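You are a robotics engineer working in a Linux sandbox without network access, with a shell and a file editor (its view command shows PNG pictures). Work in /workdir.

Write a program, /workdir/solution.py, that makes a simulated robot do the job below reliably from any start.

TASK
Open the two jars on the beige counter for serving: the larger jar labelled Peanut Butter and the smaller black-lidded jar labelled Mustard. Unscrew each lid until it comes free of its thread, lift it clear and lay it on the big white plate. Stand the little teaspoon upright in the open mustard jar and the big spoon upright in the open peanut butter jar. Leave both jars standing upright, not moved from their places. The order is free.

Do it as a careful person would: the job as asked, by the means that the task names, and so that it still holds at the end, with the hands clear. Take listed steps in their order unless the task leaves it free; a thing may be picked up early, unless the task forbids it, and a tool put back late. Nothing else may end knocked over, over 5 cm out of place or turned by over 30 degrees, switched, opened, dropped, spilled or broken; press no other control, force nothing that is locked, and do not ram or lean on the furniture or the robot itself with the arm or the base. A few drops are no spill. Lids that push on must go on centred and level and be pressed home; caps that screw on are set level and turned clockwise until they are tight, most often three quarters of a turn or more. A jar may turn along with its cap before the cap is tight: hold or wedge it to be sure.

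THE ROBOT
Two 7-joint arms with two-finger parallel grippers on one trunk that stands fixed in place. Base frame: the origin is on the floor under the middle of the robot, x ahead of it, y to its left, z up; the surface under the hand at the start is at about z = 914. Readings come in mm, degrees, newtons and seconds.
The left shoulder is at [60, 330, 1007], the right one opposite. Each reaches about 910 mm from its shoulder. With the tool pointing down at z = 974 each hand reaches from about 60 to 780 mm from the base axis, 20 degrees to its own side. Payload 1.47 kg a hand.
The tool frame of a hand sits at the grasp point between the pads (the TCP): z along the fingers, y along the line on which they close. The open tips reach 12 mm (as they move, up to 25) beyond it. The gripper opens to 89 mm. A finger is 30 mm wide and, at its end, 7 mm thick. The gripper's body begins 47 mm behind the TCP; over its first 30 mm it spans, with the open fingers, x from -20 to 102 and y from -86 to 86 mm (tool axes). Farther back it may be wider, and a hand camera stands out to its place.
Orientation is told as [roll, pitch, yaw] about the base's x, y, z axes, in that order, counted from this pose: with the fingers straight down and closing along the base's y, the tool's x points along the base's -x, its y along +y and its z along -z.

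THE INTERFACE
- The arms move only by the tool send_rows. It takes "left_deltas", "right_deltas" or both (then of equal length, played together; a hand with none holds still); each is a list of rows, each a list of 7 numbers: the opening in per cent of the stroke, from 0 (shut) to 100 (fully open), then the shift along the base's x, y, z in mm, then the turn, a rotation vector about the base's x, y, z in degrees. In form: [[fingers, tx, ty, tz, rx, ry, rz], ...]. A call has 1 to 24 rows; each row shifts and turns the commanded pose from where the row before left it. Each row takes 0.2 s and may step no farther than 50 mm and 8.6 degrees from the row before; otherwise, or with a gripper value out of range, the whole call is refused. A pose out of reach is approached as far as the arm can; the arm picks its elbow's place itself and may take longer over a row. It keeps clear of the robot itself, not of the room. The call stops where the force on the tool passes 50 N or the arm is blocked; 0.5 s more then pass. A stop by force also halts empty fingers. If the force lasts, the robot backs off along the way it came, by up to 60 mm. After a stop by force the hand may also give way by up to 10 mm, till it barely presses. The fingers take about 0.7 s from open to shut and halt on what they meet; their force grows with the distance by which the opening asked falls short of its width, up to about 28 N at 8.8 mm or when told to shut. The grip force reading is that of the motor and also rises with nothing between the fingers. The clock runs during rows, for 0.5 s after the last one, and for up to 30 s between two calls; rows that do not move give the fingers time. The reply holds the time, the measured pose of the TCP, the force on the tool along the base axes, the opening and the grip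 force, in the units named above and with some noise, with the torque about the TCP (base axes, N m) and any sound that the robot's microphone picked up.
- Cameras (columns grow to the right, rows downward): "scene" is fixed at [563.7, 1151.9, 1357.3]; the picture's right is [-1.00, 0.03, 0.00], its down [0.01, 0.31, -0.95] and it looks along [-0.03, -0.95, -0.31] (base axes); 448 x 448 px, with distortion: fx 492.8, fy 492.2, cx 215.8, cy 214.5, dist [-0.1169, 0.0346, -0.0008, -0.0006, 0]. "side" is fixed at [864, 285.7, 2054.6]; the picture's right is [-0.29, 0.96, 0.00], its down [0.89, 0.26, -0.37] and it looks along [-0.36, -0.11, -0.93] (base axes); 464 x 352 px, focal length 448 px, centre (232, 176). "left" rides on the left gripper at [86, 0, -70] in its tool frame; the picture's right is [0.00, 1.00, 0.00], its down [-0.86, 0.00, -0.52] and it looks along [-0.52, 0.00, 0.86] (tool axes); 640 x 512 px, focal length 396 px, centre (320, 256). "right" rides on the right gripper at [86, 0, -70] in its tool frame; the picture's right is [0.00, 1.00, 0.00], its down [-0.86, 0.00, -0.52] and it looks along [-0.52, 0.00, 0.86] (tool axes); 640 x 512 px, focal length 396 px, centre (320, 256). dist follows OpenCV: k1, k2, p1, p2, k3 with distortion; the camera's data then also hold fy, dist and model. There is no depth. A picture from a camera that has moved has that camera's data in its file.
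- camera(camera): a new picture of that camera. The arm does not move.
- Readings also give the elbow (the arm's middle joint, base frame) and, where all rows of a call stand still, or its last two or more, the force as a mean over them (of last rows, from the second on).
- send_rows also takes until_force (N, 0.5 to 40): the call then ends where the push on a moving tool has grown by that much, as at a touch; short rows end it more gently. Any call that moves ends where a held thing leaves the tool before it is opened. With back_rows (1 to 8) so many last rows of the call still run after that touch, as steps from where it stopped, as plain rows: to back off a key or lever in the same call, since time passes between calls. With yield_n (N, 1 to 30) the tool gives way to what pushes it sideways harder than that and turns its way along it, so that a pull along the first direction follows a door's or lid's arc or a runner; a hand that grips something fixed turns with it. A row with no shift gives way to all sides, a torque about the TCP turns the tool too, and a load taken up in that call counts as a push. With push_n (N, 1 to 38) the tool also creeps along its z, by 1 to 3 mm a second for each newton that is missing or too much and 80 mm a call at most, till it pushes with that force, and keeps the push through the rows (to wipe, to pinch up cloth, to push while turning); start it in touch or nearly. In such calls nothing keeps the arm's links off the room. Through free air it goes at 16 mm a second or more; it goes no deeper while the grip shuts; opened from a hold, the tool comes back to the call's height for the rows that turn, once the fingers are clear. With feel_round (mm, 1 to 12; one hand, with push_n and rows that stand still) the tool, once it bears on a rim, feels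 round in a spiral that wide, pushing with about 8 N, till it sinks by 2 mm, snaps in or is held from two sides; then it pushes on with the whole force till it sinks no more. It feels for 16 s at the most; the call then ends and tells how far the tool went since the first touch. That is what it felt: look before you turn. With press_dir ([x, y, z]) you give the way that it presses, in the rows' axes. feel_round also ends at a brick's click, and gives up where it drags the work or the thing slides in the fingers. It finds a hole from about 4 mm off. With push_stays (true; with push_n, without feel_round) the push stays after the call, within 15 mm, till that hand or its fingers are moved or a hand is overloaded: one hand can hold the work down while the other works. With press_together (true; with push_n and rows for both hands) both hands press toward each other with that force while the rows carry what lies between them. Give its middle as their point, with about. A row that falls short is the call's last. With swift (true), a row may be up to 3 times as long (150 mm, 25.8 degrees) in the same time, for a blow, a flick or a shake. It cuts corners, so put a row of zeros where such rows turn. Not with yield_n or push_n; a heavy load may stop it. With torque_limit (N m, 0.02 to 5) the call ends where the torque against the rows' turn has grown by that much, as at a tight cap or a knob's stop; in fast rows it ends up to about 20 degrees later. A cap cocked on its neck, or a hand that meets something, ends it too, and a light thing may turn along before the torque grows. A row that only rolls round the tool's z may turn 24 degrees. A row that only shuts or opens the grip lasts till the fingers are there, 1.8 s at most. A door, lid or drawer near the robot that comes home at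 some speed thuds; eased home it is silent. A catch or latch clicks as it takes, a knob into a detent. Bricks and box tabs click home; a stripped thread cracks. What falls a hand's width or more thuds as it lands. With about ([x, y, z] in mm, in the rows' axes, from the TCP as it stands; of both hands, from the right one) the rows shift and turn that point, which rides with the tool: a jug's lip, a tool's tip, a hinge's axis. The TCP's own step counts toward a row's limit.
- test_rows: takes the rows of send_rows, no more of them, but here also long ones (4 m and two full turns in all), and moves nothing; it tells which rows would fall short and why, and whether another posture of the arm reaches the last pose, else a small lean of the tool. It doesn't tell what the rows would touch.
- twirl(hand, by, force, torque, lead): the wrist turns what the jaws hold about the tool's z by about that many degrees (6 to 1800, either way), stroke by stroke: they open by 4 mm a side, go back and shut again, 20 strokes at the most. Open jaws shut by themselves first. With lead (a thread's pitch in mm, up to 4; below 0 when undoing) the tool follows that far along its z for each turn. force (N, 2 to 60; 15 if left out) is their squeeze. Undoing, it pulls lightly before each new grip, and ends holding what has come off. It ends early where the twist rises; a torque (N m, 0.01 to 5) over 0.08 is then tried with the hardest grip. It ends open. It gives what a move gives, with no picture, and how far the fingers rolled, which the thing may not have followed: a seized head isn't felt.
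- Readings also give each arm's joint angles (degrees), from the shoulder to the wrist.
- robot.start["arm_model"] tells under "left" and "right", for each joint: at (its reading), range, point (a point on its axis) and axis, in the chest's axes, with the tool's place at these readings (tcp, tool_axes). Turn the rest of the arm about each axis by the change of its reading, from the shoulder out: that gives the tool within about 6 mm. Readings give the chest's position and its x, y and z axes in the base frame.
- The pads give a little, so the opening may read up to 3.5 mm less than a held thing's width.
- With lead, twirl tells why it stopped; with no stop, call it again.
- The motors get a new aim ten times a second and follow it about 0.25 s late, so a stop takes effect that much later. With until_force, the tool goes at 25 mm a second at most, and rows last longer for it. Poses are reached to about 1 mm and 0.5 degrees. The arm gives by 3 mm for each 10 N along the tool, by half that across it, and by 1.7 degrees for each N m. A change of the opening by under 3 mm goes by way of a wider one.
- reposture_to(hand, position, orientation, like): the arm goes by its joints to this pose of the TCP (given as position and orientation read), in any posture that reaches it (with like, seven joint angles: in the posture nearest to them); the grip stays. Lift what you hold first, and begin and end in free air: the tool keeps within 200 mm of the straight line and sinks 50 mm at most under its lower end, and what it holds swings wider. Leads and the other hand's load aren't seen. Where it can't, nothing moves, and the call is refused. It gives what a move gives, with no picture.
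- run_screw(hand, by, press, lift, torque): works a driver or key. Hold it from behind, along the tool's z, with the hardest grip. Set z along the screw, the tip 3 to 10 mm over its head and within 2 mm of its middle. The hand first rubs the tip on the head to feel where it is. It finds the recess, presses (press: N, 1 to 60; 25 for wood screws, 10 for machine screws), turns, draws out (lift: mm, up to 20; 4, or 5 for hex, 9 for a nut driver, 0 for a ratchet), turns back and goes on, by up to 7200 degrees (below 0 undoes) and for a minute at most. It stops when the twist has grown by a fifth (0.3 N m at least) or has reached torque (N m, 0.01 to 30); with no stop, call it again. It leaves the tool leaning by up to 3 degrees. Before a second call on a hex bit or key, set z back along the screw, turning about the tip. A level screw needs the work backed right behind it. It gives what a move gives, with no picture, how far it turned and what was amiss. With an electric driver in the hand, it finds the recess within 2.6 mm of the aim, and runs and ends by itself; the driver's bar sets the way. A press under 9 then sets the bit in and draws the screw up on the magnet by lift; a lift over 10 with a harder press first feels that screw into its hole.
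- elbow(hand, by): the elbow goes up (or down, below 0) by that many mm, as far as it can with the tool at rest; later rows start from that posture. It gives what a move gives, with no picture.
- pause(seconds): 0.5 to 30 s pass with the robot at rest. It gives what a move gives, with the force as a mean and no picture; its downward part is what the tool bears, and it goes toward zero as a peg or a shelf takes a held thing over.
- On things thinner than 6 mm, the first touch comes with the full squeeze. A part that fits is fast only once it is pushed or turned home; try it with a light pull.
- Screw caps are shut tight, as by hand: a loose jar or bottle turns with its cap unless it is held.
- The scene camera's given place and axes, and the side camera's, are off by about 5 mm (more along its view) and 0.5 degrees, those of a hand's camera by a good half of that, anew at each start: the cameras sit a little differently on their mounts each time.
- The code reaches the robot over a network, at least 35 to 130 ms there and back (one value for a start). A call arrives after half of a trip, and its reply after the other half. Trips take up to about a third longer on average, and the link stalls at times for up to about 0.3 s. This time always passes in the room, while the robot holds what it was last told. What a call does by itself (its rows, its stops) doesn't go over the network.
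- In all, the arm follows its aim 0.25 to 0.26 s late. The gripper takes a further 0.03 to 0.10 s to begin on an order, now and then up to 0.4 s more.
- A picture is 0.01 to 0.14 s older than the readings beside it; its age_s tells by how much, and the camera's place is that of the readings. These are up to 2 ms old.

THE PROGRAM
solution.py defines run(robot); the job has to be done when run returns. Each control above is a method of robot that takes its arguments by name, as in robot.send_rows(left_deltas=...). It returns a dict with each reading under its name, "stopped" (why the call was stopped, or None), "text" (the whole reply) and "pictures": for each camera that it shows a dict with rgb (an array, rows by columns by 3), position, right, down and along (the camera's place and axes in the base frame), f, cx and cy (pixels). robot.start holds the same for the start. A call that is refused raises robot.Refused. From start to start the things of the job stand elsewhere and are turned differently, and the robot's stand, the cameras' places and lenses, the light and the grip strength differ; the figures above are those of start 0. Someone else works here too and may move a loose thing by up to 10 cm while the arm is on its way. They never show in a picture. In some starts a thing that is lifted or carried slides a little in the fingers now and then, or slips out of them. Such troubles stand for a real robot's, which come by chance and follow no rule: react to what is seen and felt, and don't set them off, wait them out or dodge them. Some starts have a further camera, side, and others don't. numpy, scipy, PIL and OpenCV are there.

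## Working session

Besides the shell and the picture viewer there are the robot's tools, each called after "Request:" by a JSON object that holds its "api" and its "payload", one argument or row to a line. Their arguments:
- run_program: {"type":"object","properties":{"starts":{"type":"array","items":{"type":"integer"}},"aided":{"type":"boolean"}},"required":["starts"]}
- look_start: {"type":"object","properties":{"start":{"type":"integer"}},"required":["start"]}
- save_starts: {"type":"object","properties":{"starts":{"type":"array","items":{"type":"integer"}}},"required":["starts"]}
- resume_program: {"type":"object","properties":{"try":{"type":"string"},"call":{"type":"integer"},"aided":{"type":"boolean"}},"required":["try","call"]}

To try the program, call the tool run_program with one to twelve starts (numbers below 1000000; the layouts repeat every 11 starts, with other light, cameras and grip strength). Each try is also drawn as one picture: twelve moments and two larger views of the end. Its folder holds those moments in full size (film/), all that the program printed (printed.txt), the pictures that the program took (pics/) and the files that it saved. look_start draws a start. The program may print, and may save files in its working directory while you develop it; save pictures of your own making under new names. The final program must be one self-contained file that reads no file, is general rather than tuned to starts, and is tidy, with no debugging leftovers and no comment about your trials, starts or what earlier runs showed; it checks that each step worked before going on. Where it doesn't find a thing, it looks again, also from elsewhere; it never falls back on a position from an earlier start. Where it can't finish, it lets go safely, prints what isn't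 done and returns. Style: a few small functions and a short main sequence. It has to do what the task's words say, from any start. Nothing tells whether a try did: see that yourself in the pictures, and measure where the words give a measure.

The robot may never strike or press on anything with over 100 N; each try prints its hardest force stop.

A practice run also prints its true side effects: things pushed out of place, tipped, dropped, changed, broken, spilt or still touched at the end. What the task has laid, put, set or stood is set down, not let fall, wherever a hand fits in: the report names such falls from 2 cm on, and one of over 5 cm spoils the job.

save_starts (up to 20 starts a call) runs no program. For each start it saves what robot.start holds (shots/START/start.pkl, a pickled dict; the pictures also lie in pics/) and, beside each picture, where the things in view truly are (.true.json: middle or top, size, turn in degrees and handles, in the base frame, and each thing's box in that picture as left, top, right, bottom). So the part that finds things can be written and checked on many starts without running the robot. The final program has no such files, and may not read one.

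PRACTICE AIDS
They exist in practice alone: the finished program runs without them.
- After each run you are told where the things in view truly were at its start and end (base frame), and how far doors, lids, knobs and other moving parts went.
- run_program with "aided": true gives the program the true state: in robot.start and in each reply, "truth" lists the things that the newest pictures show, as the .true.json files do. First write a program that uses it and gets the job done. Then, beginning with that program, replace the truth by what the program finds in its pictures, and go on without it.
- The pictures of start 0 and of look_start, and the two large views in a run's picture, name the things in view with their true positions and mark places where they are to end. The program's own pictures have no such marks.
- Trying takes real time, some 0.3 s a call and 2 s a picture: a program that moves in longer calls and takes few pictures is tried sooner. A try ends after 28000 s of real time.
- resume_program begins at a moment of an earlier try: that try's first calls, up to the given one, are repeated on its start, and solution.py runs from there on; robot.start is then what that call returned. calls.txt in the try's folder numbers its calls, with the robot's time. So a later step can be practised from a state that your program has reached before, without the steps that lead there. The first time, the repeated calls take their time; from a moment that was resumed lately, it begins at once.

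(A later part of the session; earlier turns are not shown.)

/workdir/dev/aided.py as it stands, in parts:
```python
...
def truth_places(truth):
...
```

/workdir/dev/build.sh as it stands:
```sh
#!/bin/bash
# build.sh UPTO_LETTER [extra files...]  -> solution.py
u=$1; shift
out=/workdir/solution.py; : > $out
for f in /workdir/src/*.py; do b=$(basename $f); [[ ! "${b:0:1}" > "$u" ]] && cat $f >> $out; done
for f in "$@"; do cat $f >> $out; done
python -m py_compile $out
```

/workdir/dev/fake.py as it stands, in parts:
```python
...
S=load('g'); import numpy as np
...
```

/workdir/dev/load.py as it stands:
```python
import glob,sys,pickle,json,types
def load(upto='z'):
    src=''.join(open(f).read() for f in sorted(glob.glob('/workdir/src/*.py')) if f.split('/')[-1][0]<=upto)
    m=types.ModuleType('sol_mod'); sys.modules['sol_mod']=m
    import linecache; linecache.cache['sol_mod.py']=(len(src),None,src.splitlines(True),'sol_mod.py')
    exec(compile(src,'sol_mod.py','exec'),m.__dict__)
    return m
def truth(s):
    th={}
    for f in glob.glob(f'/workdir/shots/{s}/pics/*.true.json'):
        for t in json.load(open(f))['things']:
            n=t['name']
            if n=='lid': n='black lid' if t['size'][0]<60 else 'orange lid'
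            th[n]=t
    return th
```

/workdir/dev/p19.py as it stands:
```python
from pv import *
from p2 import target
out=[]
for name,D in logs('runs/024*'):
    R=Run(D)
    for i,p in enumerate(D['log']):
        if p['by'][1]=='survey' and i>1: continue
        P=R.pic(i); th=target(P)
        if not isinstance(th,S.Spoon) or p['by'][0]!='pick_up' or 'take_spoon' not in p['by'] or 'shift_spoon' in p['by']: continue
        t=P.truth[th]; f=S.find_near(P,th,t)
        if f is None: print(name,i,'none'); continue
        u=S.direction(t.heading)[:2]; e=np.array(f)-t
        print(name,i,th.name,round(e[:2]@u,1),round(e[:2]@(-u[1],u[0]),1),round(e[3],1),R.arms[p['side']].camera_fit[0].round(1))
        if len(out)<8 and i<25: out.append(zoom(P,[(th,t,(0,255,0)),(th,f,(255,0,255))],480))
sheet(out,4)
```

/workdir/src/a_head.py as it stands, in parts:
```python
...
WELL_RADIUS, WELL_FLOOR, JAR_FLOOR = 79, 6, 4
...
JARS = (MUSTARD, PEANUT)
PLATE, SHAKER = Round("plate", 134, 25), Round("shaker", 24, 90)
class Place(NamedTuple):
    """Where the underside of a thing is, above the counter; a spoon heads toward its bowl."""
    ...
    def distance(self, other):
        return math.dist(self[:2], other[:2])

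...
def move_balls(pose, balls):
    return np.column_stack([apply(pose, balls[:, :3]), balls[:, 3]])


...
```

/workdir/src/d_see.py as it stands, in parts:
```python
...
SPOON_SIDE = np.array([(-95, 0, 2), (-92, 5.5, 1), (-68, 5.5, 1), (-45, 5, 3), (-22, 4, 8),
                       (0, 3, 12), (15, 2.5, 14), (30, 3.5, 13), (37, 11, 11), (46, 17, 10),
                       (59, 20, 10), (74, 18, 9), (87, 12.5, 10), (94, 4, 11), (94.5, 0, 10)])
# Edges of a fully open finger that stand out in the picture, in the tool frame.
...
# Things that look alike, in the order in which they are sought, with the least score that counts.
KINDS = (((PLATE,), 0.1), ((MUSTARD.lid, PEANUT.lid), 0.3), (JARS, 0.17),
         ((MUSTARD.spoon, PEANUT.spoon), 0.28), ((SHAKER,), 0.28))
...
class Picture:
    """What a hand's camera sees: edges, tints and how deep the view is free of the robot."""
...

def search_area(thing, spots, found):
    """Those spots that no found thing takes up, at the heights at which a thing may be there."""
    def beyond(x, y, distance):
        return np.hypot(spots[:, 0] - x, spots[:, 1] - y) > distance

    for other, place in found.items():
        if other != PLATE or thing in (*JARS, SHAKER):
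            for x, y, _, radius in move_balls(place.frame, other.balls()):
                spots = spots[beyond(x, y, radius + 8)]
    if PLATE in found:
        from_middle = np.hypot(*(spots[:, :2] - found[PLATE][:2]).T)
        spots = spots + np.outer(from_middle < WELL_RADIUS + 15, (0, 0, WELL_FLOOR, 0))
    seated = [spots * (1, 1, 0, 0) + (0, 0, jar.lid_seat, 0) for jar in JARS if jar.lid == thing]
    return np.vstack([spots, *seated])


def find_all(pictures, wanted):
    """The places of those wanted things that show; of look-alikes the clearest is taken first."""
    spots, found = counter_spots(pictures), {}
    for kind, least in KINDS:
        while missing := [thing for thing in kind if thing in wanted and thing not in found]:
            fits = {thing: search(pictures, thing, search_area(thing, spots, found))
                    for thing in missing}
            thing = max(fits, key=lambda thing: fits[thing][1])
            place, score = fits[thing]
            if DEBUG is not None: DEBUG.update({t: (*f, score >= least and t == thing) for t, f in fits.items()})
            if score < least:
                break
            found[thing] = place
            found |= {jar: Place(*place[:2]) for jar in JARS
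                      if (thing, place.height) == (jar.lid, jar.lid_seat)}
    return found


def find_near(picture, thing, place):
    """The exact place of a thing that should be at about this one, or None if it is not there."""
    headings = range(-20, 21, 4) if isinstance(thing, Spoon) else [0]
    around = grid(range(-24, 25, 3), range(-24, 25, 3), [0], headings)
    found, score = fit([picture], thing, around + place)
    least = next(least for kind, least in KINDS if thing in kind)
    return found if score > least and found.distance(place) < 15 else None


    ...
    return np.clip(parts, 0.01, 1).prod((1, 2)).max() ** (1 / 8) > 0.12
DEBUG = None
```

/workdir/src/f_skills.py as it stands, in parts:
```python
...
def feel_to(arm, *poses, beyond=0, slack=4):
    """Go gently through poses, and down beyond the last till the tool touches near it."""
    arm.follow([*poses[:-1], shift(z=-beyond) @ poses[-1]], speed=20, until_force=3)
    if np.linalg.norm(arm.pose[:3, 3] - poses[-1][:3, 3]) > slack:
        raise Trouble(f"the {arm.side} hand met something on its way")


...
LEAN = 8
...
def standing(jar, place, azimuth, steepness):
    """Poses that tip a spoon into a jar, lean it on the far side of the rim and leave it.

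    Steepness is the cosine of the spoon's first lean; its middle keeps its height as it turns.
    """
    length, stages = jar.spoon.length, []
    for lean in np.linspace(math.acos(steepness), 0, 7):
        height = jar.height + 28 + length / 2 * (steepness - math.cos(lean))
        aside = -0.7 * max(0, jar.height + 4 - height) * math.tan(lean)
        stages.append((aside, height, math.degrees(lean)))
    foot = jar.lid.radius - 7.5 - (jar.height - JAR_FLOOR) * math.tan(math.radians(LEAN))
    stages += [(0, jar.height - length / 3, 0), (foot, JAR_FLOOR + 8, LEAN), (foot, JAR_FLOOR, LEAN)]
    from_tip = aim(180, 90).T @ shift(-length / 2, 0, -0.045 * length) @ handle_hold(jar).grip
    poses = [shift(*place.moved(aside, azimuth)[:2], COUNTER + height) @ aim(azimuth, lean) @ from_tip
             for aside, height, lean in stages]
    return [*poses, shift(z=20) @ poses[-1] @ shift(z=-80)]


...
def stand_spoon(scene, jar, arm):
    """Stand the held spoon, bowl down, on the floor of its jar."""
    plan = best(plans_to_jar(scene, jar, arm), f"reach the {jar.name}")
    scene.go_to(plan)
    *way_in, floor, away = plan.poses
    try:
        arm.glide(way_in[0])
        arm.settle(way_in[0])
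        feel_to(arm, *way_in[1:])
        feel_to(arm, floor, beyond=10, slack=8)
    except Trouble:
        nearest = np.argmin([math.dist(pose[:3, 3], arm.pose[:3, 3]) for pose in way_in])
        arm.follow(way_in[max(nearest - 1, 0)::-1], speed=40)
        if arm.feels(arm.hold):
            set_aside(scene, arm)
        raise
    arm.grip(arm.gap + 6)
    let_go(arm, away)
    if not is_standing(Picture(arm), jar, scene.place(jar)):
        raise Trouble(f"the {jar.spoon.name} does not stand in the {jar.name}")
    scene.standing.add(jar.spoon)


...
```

View /tmp/m.png

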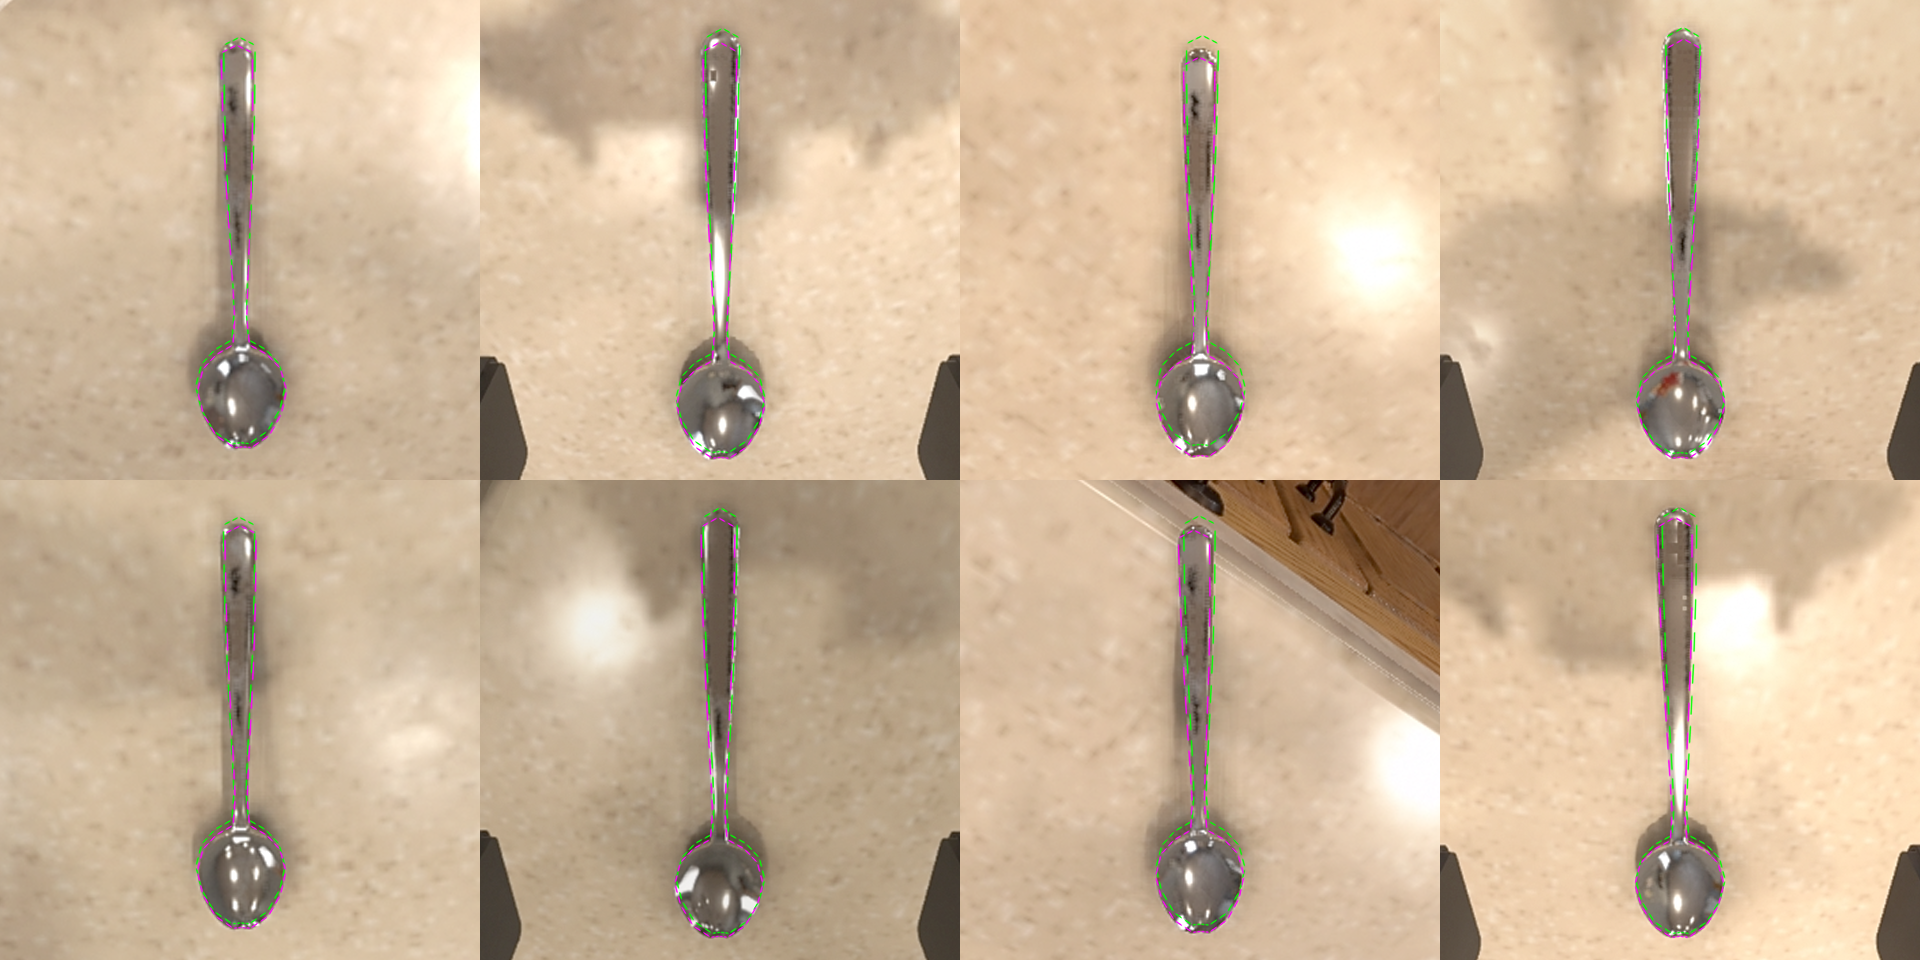

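```bash
cd /workdir && python - <<'EOF'
s=open('src/d_see.py').read()
s=s.replace('''(0, 3, 12), (15, 2.5, 14), (30, 3.5, 13), (37, 11, 11), (46, 17, 10),
                       (59, 20, 10), (74, 18, 9), (87, 12.5, 10), (94, 4, 11), (94.5, 0, 10)])''','''(0, 3, 12), (15, 2.5, 14), (30, 3.5, 14), (37, 11, 13), (46, 17, 12),
                       (59, 20, 12), (74, 18, 12), (87, 12.5, 12), (94, 4, 13), (94.5, 0, 13)])''')
s=s.replace('found.distance(place) < 15','found.distance(place) < 22')
s=s.replace('(((PLATE,), 0.1),','(((PLATE,), 0.07),')
s=s.replace('''            if DEBUG is not None: DEBUG.update({t: (*f, score >= least and t == thing) for t, f in fits.items()})
''','').replace('DEBUG = None\n','')
i=s.index('def search_area('); j=s.index('def find_all(')
s=s[:i]+'''def search_area(thing, spots, found):
    """Those spots that no found thing takes up, at the heights at which a thing may be there."""
    for other, place in found.items():
        if other != PLATE or thing in (*JARS, SHAKER):
            balls = move_balls(place.frame, other.balls())
            spots = spots[(cdist(spots[:, :2], balls[:, :2]) > balls[:, 3] + 8).all(1)]
        else:
            heights = np.interp(cdist(spots[:, :2], [place[:2]]), (WELL_RADIUS, PLATE.radius),
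                                (WELL_FLOOR, PLATE.height - 5), right=0)
            spots = spots + heights * (0, 0, 1, 0)
    seated = [spots * (1, 1, 0, 0) + (0, 0, jar.lid_seat, 0) for jar in JARS if jar.lid == thing]
    return np.vstack([spots, *seated])


'''+s[j:]
open('src/d_see.py','w').write(s)
s=open('src/f_skills.py').read()
s=s.replace('(foot, JAR_FLOOR + 8, LEAN)','(foot, JAR_FLOOR + 20, LEAN)').replace('feel_to(arm, floor, beyond=10, slack=8)','feel_to(arm, floor, beyond=10, slack=20)')
open('src/f_skills.py','w').write(s)
EOF
cat dev/fake.py; cd dev; export OMP_NUM_THREADS=1 OPENBLAS_NUM_THREADS=1; python p19.py | awk '{printf "%s ", $(NF>8?5:4)} END{print ""}'
```

```text
"""kinematic stand-in for the robot, to test the planning on many layouts"""
import sys,time,math,io,contextlib; sys.path.insert(0,'/workdir/dev')
from load import *
S=load('g'); import numpy as np
from scipy.spatial.transform import Rotation as Rot
exec(open('/workdir/dev/aided.py').read(),S.__dict__)
exec(open('/workdir/dev/trace.py').read(),S.__dict__)
class Fake:
    class Refused(Exception): pass
    def __init__(s,st,places):
        s.start=st; s.K={h:S.Kinematics(st,h) for h in('left','right')}; s.q={h:np.array(st[h+'_joint angles']) for h in s.K}
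        s.cmd={h:s.K[h].poses(s.q[h][None])[0] for h in s.K}; s.gap={h:89. for h in s.K}; s.t=0; s.worst=99; s.high=0; s.lim=99; s.calls=0; s.places=places
    def out(s):
        s.calls+=1; d={'stopped':None,'time':s.t}
        for h in s.K:
            P=s.K[h].poses(s.q[h][None])[0]
            d.update({h+'_position':P[:3,3],h+'_orientation':Rot.from_matrix(P[:3,:3]@S.TOOL_DOWN).as_euler('xyz',degrees=True),h+'_joint angles':s.q[h],h+'_finger_gap':s.gap[h],h+'_mean force':[0,0,0],h+'_finger_force':20,h+'_moment':[0,0,0],h+'_wrist_force':[0,0,0]})
        return d
    def check(s):
        d=S.distance_between(*[s.K[h].balls(s.q[h][None],s.gap[h]) for h in s.K])[0,0]; 
        if d<s.worst:
            import inspect; s.worst=d; s.where=[f'{f.function}:{f.lineno}' for f in inspect.stack()[2:9] if 'sol_mod' in f.filename][1:] if d<5 else getattr(s,'where','')
        for a in SC[-1].arms if SC else ():
            if a.hold: s.high=max(s.high,S.carried(a,s.K[a.side].poses(s.q[a.side][None]))[0,2]-914)
        for h in s.K:
            l=np.minimum(s.q[h]-s.K[h].limits[:,0],s.K[h].limits[:,1]-s.q[h]).min()
            if l<min(3,s.lim):
                import inspect; s.where=(h,s.q[h].round(),[f'{f.function}:{f.lineno}' for f in inspect.stack()[2:9] if 'sol_mod' in f.filename][1:])
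            s.lim=min(s.lim,l)
    def send_rows(s,left_deltas=None,right_deltas=None,**k):
        h='left' if left_deltas else 'right'
        for r in left_deltas or right_deltas:
            assert np.linalg.norm(r[1:4])<=50 and np.linalg.norm(r[4:])<=8.6 and 0<=r[0]<=100,r
            c=s.cmd[h].copy(); c[:3,3]+=r[1:4]; c[:3,:3]=Rot.from_rotvec(r[4:],degrees=True).as_matrix()@c[:3,:3]; s.cmd[h]=c
            s.q[h]=s.K[h].solve(s.q[h][None],c[None],3)[0][0]; s.t+=.2
            if r[0]>0: s.gap[h]=r[0]*.89
            s.check()
        s.t+=.6; return s.out()
    def reposture_to(s,hand,position,orientation,like):
        q0=s.q[hand]; s.t+=.6+np.abs(like-q0).max()/50
        for f in np.linspace(0,1,12): s.q[hand]=q0+(np.array(like)-q0)*f; s.check()
        s.cmd[hand]=s.K[hand].poses(s.q[hand][None])[0]; return s.out()
    def pause(s,seconds): s.t+=seconds; return s.out()
def close_on(arm,hold): arm.opening=0; arm.robot.gap[arm.side]=hold.width; arm.grip(0)
S.close_on=close_on
_feel=S.feel_to
S.feel_to=lambda arm,*poses,beyond=0,slack=4:_feel(arm,*poses,slack=slack)
def ttf(arm,lid,stroke):
    for i in range(5):
        if i: arm.grip(arm.gap+14); arm.glide(*stroke[::-1],spin=40)
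        close_on(arm,lid); arm.glide(*stroke[1:],spin=30)
S.turn_till_free=ttf
S.take_picture=lambda arm:arm
S.find_near=lambda p,t,place:place
S.find_grip=lambda p,arm:arm.hold.grip
S.is_standing=lambda *a:True
SC=[]
_i=S.Scene.__init__
def ini(self,r): _i(self,r); SC.append(self)
S.Scene.__init__=ini
_sv=S.Scene.survey
def sv(self): self.old=dict(self.places); _sv(self)
S.Scene.survey=sv
S.find_all=lambda pics,loose: SC[-1].old or dict(pics[0].robot.places)
SHK={0:(682,-200),4:(850,-35)}
def layout(seed):
    s=seed%11; th=truth(s)
    if s+11<20: th.update({k:v for k,v in truth(s+11).items() if k not in th})
    P=S.truth_places(th.values())
    if s in SHK: P[S.SHAKER]=S.Place(*SHK[s])
    if seed>=11:
        rng=np.random.default_rng(seed); sc=S.Scene.__new__(S.Scene); sc.places=P; sc.standing=set(); sc.arms=()
        for k in rng.permutation(5)[:3]:
            t=[S.MUSTARD,S.PEANUT,S.PLATE,S.MUSTARD.spoon,S.PEANUT.spoon][k]
            for _ in range(30):
                n=P[t].moved(rng.uniform(30,100),rng.uniform(0,360),rng.uniform(-180,180) if k>2 else 0)
                if sc.room_for(t,n,getattr(t,'lid',None))>35 and 330<n.x<900:
                    P[t]=n
                    if k<2: P[t.lid]=n._replace(height=t.lid_seat)
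                    break
    return pickle.load(open(f'/workdir/shots/{seed%20}/start.pkl','rb')),P
if __name__=='__main__':
    import warnings; warnings.simplefilter('ignore')
    verbose='-v' in sys.argv
    for seed in [int(a) for a in sys.argv[1:] if a!='-v']:
        S.RNG=np.random.default_rng(seed); st,P=layout(seed); r=Fake(st,P); buf=io.StringIO(); t=time.process_time()
        with contextlib.redirect_stdout(buf):
            try: S.run(r)
            except S.Trouble as e: print('Trouble FINAL',e)
        sc=SC[-1]; txt=buf.getvalue()
        print('seed',seed,'lids',[sc.on_plate(j.lid) for j in S.JARS],'spoons',len(sc.standing),'time %.0f calls %d cpu %.0f armroom %.0f limit %.0f'%(r.t,r.calls,time.process_time()-t,r.worst,r.lim),r.where,'high %.0f'%r.high,'aside',txt.count('set_aside'),'shift',txt.count('shift_spoon'),dict(S.Counter(l[9:] for l in txt.splitlines() if l.startswith('Trouble'))),flush=True)
        if verbose: print({k.name:np.round(v).tolist() for k,v in P.items()}); print('\n'.join(l for l in txt.splitlines() if 'stroke' not in l))
0.3 2.2 -0.6 1.9 -0.2 -0.2 0.2 1.7 -0.7 1.0 -0.7 1.5 -1.8 -0.4 0.1 0.7 -0.2 -15.4 -1.6 1.2 -0.2 -0.7 0.7 -0.0 -0.6 0.9 -1.4 0.3 0.7 0.8 2.2 
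```

```bash
cd /workdir && cat > dev/logpics.py <<'EOF'
# ---- practice only: logs the pictures and compares what was found with the truth, if there is one
import pickle, inspect
LOG=[]
EOF
sed -n '/^def truth_places/,/^    return out/p' dev/aided.py >> dev/logpics.py && cat >> dev/logpics.py <<'EOF'
_pinit=Picture.__init__
def _pinit2(self,arm):
    cam=arm.robot.camera; box={}
    class R:
        def __getattr__(s,k): return getattr(rob,k)
        def camera(s,camera): box['o']=cam(camera=camera); return box['o']
    rob=arm.robot; arm.robot=R()
    try: _pinit(self,arm)
    finally: arm.robot=rob
    o=box['o']; p=dict(o['pictures'][arm.side]); p['truth']=o.get('truth',[]); self.truth=truth_places(p['truth'])
    p['by']=[{'look_at':'look_down'}.get(f.function,f.function) for f in inspect.stack()[1:7] if f.function!='g'][:3]; p['side']=arm.side
    p['readings']={k:v for k,v in arm.readings.items() if k.startswith(('left_','right_','time'))}
    p['holds']={a.side:a.hold and (a.hold.thing.name,a.hold.grip,a.hold.width) for a in(arm,arm.other)}
    p['png']=cv2.imencode('.png',p.pop('rgb'))[1]; LOG.append(p)
    pickle.dump({'model':{k:arm.robot.start[k] for k in('arm_model','chest position')},'log':LOG},open('log.pkl','wb'))
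Picture.__init__=_pinit2
_fa,_fn=find_all,find_near
def find_all(pictures,wanted):
    F=_fa(pictures,wanted); T={}
    for p in pictures: T.update(p.truth)
    if T: print('   survey',len(LOG),' '.join(f"{t.name[:5]}:{'%.0f'%F[t].distance(T[t]) if t in F and t in T else 'FALSE' if t in F else 'MISSED' if t in T else '-'}" for t in wanted))
    else: print('   survey',len(LOG),' '.join(f"{t.name[:5]}:{np.round(F[t]).astype(int).tolist() if t in F else '-'}" for t in wanted))
    return F
def find_near(picture,thing,place):
    f=_fn(picture,thing,place); t=picture.truth.get(thing)
    if t and (f.distance(t)>2.5 if f else True): print('   near',len(LOG)-1,thing.name,'err',f and np.round(np.subtract(f,t),1),'was off',round(place.distance(t)))
    return f
EOF
dev/build.sh g dev/logpics.py dev/trace.py dev/st0.py && python - <<'EOF'
import re
s=open('/workdir/dev/fake.py').read()
s=s.replace("exec(open('/workdir/dev/aided.py').read(),S.__dict__)","ns=dict(S.__dict__); exec(open('/workdir/dev/aided.py').read(),ns); S.truth_places=ns['truth_places']")
s=s.replace("S.take_picture=lambda arm:arm","S.Picture=lambda arm:arm")
s=s.replace("dict(pics[0].robot.places)","{S.SHAKER:S.Place(2000,0)}|dict(pics[0].robot.places)")
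open('/workdir/dev/fake.py','w').write(s)
EOF
export OMP_NUM_THREADS=1 OPENBLAS_NUM_THREADS=1; cd dev; (python fake.py 0 & python fake.py 1; wait)
```

```text
seed 0 lids [True, True] spoons 2 time 248 calls 147 cpu 33 armroom 16 limit 31  high 152 aside 0 shift 0 {}
seed 1 lids [True, True] spoons 2 time 267 calls 164 cpu 33 armroom 11 limit 28  high 152 aside 0 shift 0 {}
```

Request:
{"api": "run_program", "payload": {
  "starts": [22,25,29],
  "aided": true
}}

```text
start 22: the program ran to its end; ended at 508 s after 253 calls; force stops 0; side effects: none; picture: runs/039_start22/film.png
truly, at the start (base frame, mm): peanut butter jar middle [521.0, 149.0, 969.0], turned -130.0 degrees; dinner plate middle [736.0, 91.0, 926.0], turned 0.0 degrees; mustard jar middle [407.0, -148.0, 957.0], turned 129.0 degrees; teaspoon middle [487.0, -46.0, 921.0], turned 21.0 degrees; spoon middle [629.0, 481.0, 923.0], turned 67.0 degrees; lid middle [407.0, -148.0, 997.0], turned 129.0 degrees; lid middle [521.0, 149.0, 1017.0], turned -130.0 degrees; salt shaker middle [682.0, -200.0, 958.0], turned -90.0 degrees
truly, at the end (base frame, mm): peanut butter jar middle [521.0, 148.0, 969.0], turned -131.0 degrees; dinner plate middle [736.0, 91.0, 926.0], turned 0.0 degrees; mustard jar middle [407.0, -145.0, 957.0], turned 129.0 degrees; teaspoon middle [408.0, -160.0, 985.0], turned 88.0 degrees; spoon middle [514.0, 120.0, 1011.0], turned 83.0 degrees
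   survey 6 teasp:2 shake:1 peanu:1 big s:3 black:1 musta:1 orang:1 plate:1
[30] plan_unscrewing mustard jar -> <left [330, 60] merit -28.4><right [150, 16] merit -17.3> cpu 6.2 
[158] put_down left [762.0, 126.0, 6.0, 15.0] ->  cpu 0.3 z 1038.0 gap 88.5
[158] plan_unscrewing peanut butter jar -> <left [0, 105] merit -20.0><right [0, 10] merit -11.8> cpu 5.9 
[270] put_down left [704.0, 84.0, 6.0, 210.0] ->  cpu 0.2 z 1030.8 gap 87.7
[296] pick_up <left [488.0, -45.0, 0.0, 22.0] merit -8.4> hold teaspoon ->  cpu 0.7 
[320] stand_spoon mustard jar left ->  cpu 1.6 z 1055.0 gap 88.9
   near 18 big spoon err [ 1.5  2.6  0.  -0.4] was off 3
[345] pick_up  <left [628.0, 484.0, 0.0, 67.0] merit -2.4> hold big spoon !! Trouble('the left hand has no proper hold of the big spoon')
Trouble: the left hand has no proper hold of the big spoon
   survey 25 shake:2 peanu:3 big s:3 black:3 musta:1 orang:5 plate:3
[420] pick_up <left [566.0, 518.0, 0.0, 70.0] merit -2.6> hold big spoon ->  cpu 0.6 
[448] stand_spoon peanut butter jar left ->  cpu 2.2 z 1079.2 gap 88.4
   survey 34 shake:2 peanu:3 black:4 musta:1 orang:5 plate:3
The job is done.

start 25: the program ran to its end; ended at 520 s after 266 calls; force stops 0; side effects: none; picture: runs/039_start25/film.png
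truly, at the start (base frame, mm): peanut butter jar middle [547.0, 302.0, 969.0], turned -29.0 degrees; dinner plate middle [797.0, 179.0, 926.0], turned 81.0 degrees; mustard jar middle [642.0, -176.0, 957.0], turned -12.0 degrees; teaspoon middle [419.0, -318.0, 921.0], turned 35.0 degrees; spoon middle [517.0, 549.0, 923.0], turned 10.0 degrees; lid middle [547.0, 302.0, 1017.0], turned -29.0 degrees; lid middle [642.0, -176.0, 997.0], turned -12.0 degrees
truly, at the end (base frame, mm): peanut butter jar middle [547.0, 305.0, 969.0], turned -30.0 degrees; dinner plate middle [797.0, 179.0, 926.0], turned 81.0 degrees; mustard jar middle [641.0, -176.0, 957.0], turned -11.0 degrees; teaspoon middle [648.0, -189.0, 986.0], turned 118.0 degrees; spoon middle [543.0, 333.0, 1011.0], turned -85.0 degrees
truly, parts that move: utensil drawer slides from 0 (shut) to 380 (open) mm: 0 at the start, 0 to 0 on the way, 0 at the end; towel drawer slides from 0 (shut) to 380 (open) mm: 0 at the start, 0 to 0 on the way, 0 at the end
   REFUSED left
   survey 6 black:2 big s:2 teasp:3 musta:2 orang:1 plate:1 shake:2 peanu:1
[30] plan_unscrewing mustard jar -> <left [300, 35] merit -52.4><right [100, 16] merit -16.6> cpu 5.2 
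[155] put_down left [837.0, 198.0, 6.0, 30.0] ->  cpu 0.3 z 1035.8 gap 89.1
[155] plan_unscrewing peanut butter jar -> <left [105, 105] merit -18.7><right [110, 10] merit -9.3> cpu 5.0 
   REFUSED left
   REFUSED left
[266] put_down left [765.0, 167.0, 6.0, 180.0] ->  cpu 0.3 z 1030.5 gap 86.4
[293] pick_up <right [420.0, -316.0, 0.0, 35.0] merit -12.7> hold teaspoon ->  cpu 0.5 
[317] stand_spoon mustard jar right ->  cpu 1.7 z 1056.4 gap 88.5
[341] pick_up <left [519.0, 549.0, 0.0, 11.0] merit -5.8> hold big spoon ->  cpu 0.5 
[351] stand_spoon  peanut butter jar left !! Trouble('the left arm was stopped: stopped (left hand): the held thing left the tool; the commanded pose is now the measured one')
Trouble: the left arm was stopped: stopped (left hand): the held thing left the tool; the commanded pose is now the measured one
   survey 25 black:2 big s:3 musta:2 orang:2 plate:2 shake:2 peanu:2
[426] pick_up <left [518.0, 509.0, 0.0, 351.0] merit -2.4> hold big spoon ->  cpu 0.7 
   swing off left [-11.   3.   3.  95.  -9.  82.  84.] [-16.   0.  17.   0.  -1.   0.   0.]
[456] stand_spoon peanut butter jar left ->  cpu 2.2 z 1078.6 gap 89.0
   survey 34 black:2 musta:2 orang:2 plate:1 shake:2 peanu:2
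The job is done.

start 29: the program ran to its end; ended at 543 s after 279 calls; force stops 0; side effects: none; picture: runs/039_start29/film.png
truly, at the start (base frame, mm): peanut butter jar middle [399.0, 120.0, 969.0], turned 19.0 degrees; dinner plate middle [759.0, 125.0, 926.0], turned 85.0 degrees; mustard jar middle [385.0, -58.0, 957.0], turned 2.0 degrees; teaspoon middle [572.0, -247.0, 921.0], turned -25.0 degrees; spoon middle [788.0, 434.0, 923.0], turned 14.0 degrees; lid middle [385.0, -58.0, 997.0], turned 2.0 degrees; lid middle [399.0, 120.0, 1017.0], turned 19.0 degrees
truly, at the end (base frame, mm): peanut butter jar middle [399.0, 122.0, 969.0], turned 19.0 degrees; dinner plate middle [759.0, 125.0, 926.0], turned 85.0 degrees; mustard jar middle [381.0, -58.0, 957.0], turned 4.0 degrees; teaspoon middle [371.0, -48.0, 985.0], turned -65.0 degrees; spoon middle [380.0, 101.0, 1011.0], turned 51.0 degrees
   REFUSED left
   survey 6 big s:2 shake:3 musta:3 orang:1 peanu:1 plate:3 black:3 teasp:3
[30] plan_unscrewing mustard jar -> <left [315, 60] merit -33.0><right [140, 16] merit -17.0> cpu 7.2 
[155] put_down left [763.0, 81.0, 6.0, 345.0] ->  cpu 0.3 z 1039.1 gap 88.9
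[155] plan_unscrewing peanut butter jar -> <left [0, 120] merit -22.8><right [0, 16] merit -11.6> cpu 5.8 
   swing off right [ 69.  -2.  16. 119. -77.  78. 115.] [-18.  -0.  17.  -0.   1.  -1.  -0.]
   near 12 plate err [-2.8  3.1  0.   0. ] was off 0
[264] put_down left [748.0, 160.0, 6.0, 105.0] ->  cpu 0.4 z 1035.7 gap 87.3
   near 15 teaspoon err [  2.1  -2.    0.  360.9] was off 3
[288] pick_up  <right [570.0, -245.0, 0.0, 335.0] merit -1.8> hold teaspoon !! Trouble('the right hand has no proper hold of the teaspoon')
Trouble: the right hand has no proper hold of the teaspoon
   survey 22 big s:2 shake:3 musta:4 orang:3 peanu:3 plate:4 black:1 teasp:4
   near 22 mustard jar err [-2.1  1.8  0.   0. ] was off 4
   near 23 teaspoon err [  2.3  -1.6   0.  361.6] was off 4
[368] pick_up <right [490.0, -272.0, 0.0, 328.0] merit -6.8> hold teaspoon ->  cpu 0.6 
[392] stand_spoon mustard jar right ->  cpu 1.7 z 1055.4 gap 88.8
[419] pick_up <left [790.0, 435.0, 0.0, 14.0] merit -13.4><left [690.0, 420.0, 0.0, -31.0] merit -8.4> hold big spoon ->  cpu 0.6 
[430] put_down left [690.0, 420.0, 0.0, -31.0] ->  cpu 0.5 z 1035.0 gap 88.6
[452] pick_up <left [690.0, 420.0, 0.0, -31.0] merit -1.4> hold big spoon ->  cpu 0.7 
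[480] stand_spoon peanut butter jar left ->  cpu 1.9 z 1080.4 gap 88.3
   survey 37 shake:3 musta:2 orang:3 peanu:0 black:2 plate:2
The job is done.
```

View /workdir/runs/039_start29/film.png

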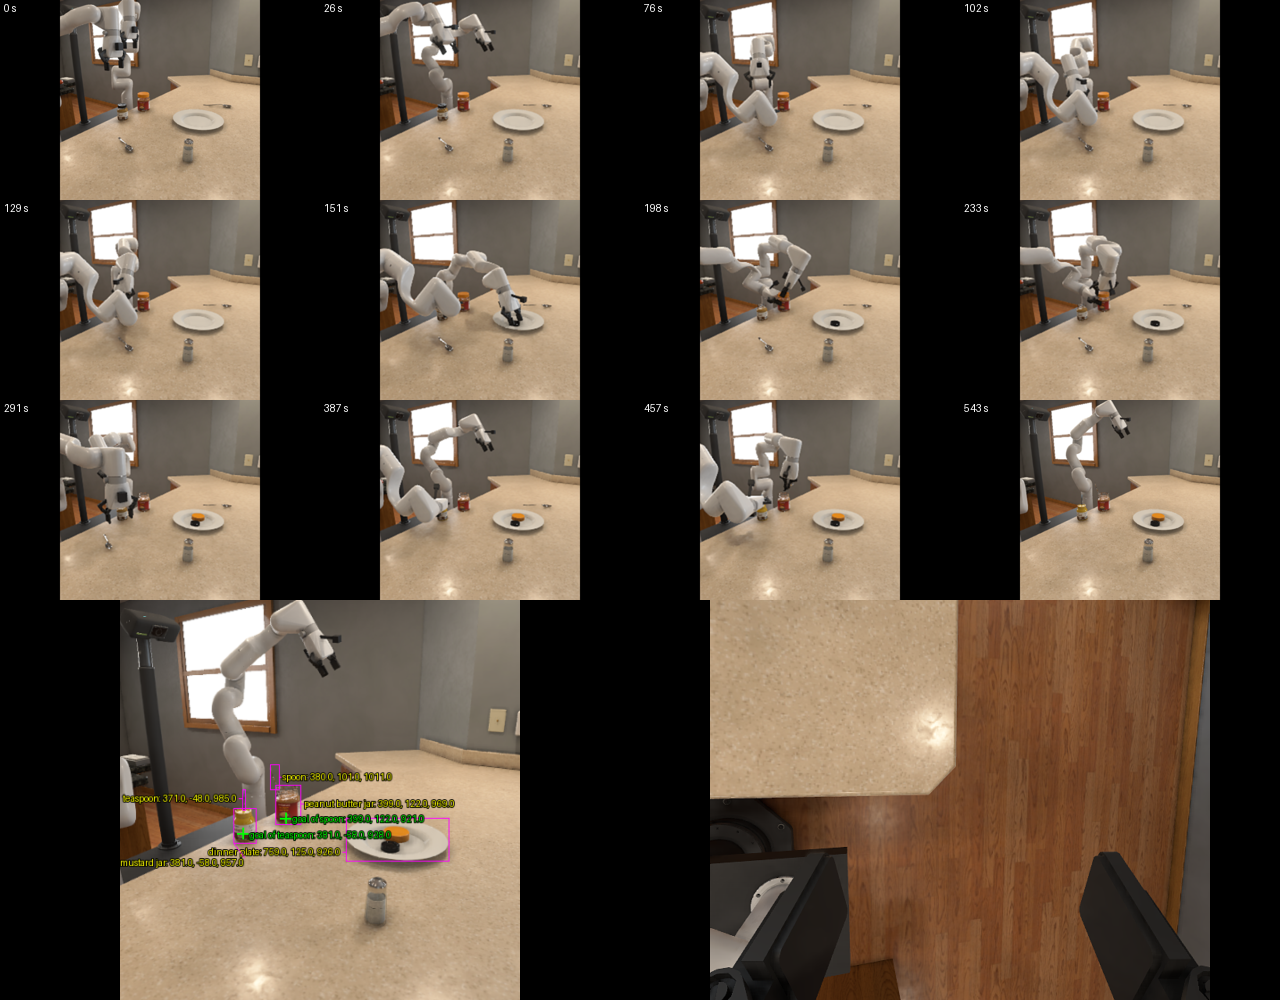

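```bash
cd /workdir; dev/build.sh g; awk 'length>100{print FILENAME": "FNR": "length}' src/*.py; python -m pyflakes solution.py 2>&1 | head; python -m pycodestyle --max-line-length=100 solution.py 2>&1 | head -3; wc solution.py; ls runs/039_start29; head -c 1500 runs/039_start29/calls.txt
```

```text
src/d_see.py: 170: 101
src/d_see.py: 172: 104
src/d_see.py: 213: 101
src/f_skills.py: 93: 102
src/f_skills.py: 155: 102
src/f_skills.py: 271: 102
src/f_skills.py: 273: 102
src/f_skills.py: 282: 101
src/f_skills.py: 290: 102
src/g_main.py: 53: 104
python3.13: No module named pyflakes
python3.13: No module named pycodestyle
 1388  7437 61923 solution.py
calls.txt
film
film.png
log.pkl
pics
printed.txt
solution.py
1 1.1 s pause
2 1.9 s send_rows
3 2.9 s pause
4 3.7 s send_rows
5 6.0 s reposture_to
6 8.2 s reposture_to
7 9.3 s pause
8 9.3 s camera
9 13.5 s reposture_to
10 14.6 s pause
11 14.7 s camera
12 17.5 s reposture_to
13 18.6 s pause
14 18.6 s camera
15 21.1 s reposture_to
16 22.2 s pause
17 22.2 s camera
18 25.5 s reposture_to
19 26.5 s pause
20 26.6 s camera
21 29.0 s reposture_to
22 30.1 s pause
23 30.1 s camera
24 63.4 s reposture_to
25 65.0 s reposture_to
26 66.7 s reposture_to
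27 69.5 s reposture_to
28 70.6 s pause
29 70.6 s camera
30 72.1 s send_rows
31 76.5 s send_rows
32 78.1 s send_rows
33 79.2 s pause
34 79.2 s camera
35 81.3 s send_rows
36 83.5 s send_rows
37 85.9 s send_rows
38 90.9 s send_rows
39 92.2 s send_rows
40 93.0 s send_rows
41 94.0 s send_rows
42 96.3 s send_rows
43 97.8 s send_rows
44 100.8 s send_rows
45 102.1 s send_rows
46 102.9 s send_rows
47 103.9 s send_rows
48 106.4 s send_rows
49 108.0 s send_rows
50 111.0 s send_rows
51 112.2 s send_rows
52 113.0 s send_rows
53 114.4 s send_rows
54 116.7 s send_rows
55 118.2 s send_rows
56 121.2 s send_rows
57 122.5 s send_rows
58 123.3 s send_rows
59 124.7 s send_rows
60 127.0 s send_rows
61 128.5 s send_rows
62 131.4 s send_rows
63 133.2 s send_rows
64 134.7 s send_rows
65 135.7 s send_rows
66 136.7 s send_rows
67 138.6 s send_rows
68 139.4 s send_rows
69 143.2 s reposture_to
70 144.8 s reposture_to
71 145.9 s pause
72 145.9 s camera
73 147.6 s send_rows
74 150.1 s send_rows
75 151.1 s send_rows
76 153.0 s send_r
```

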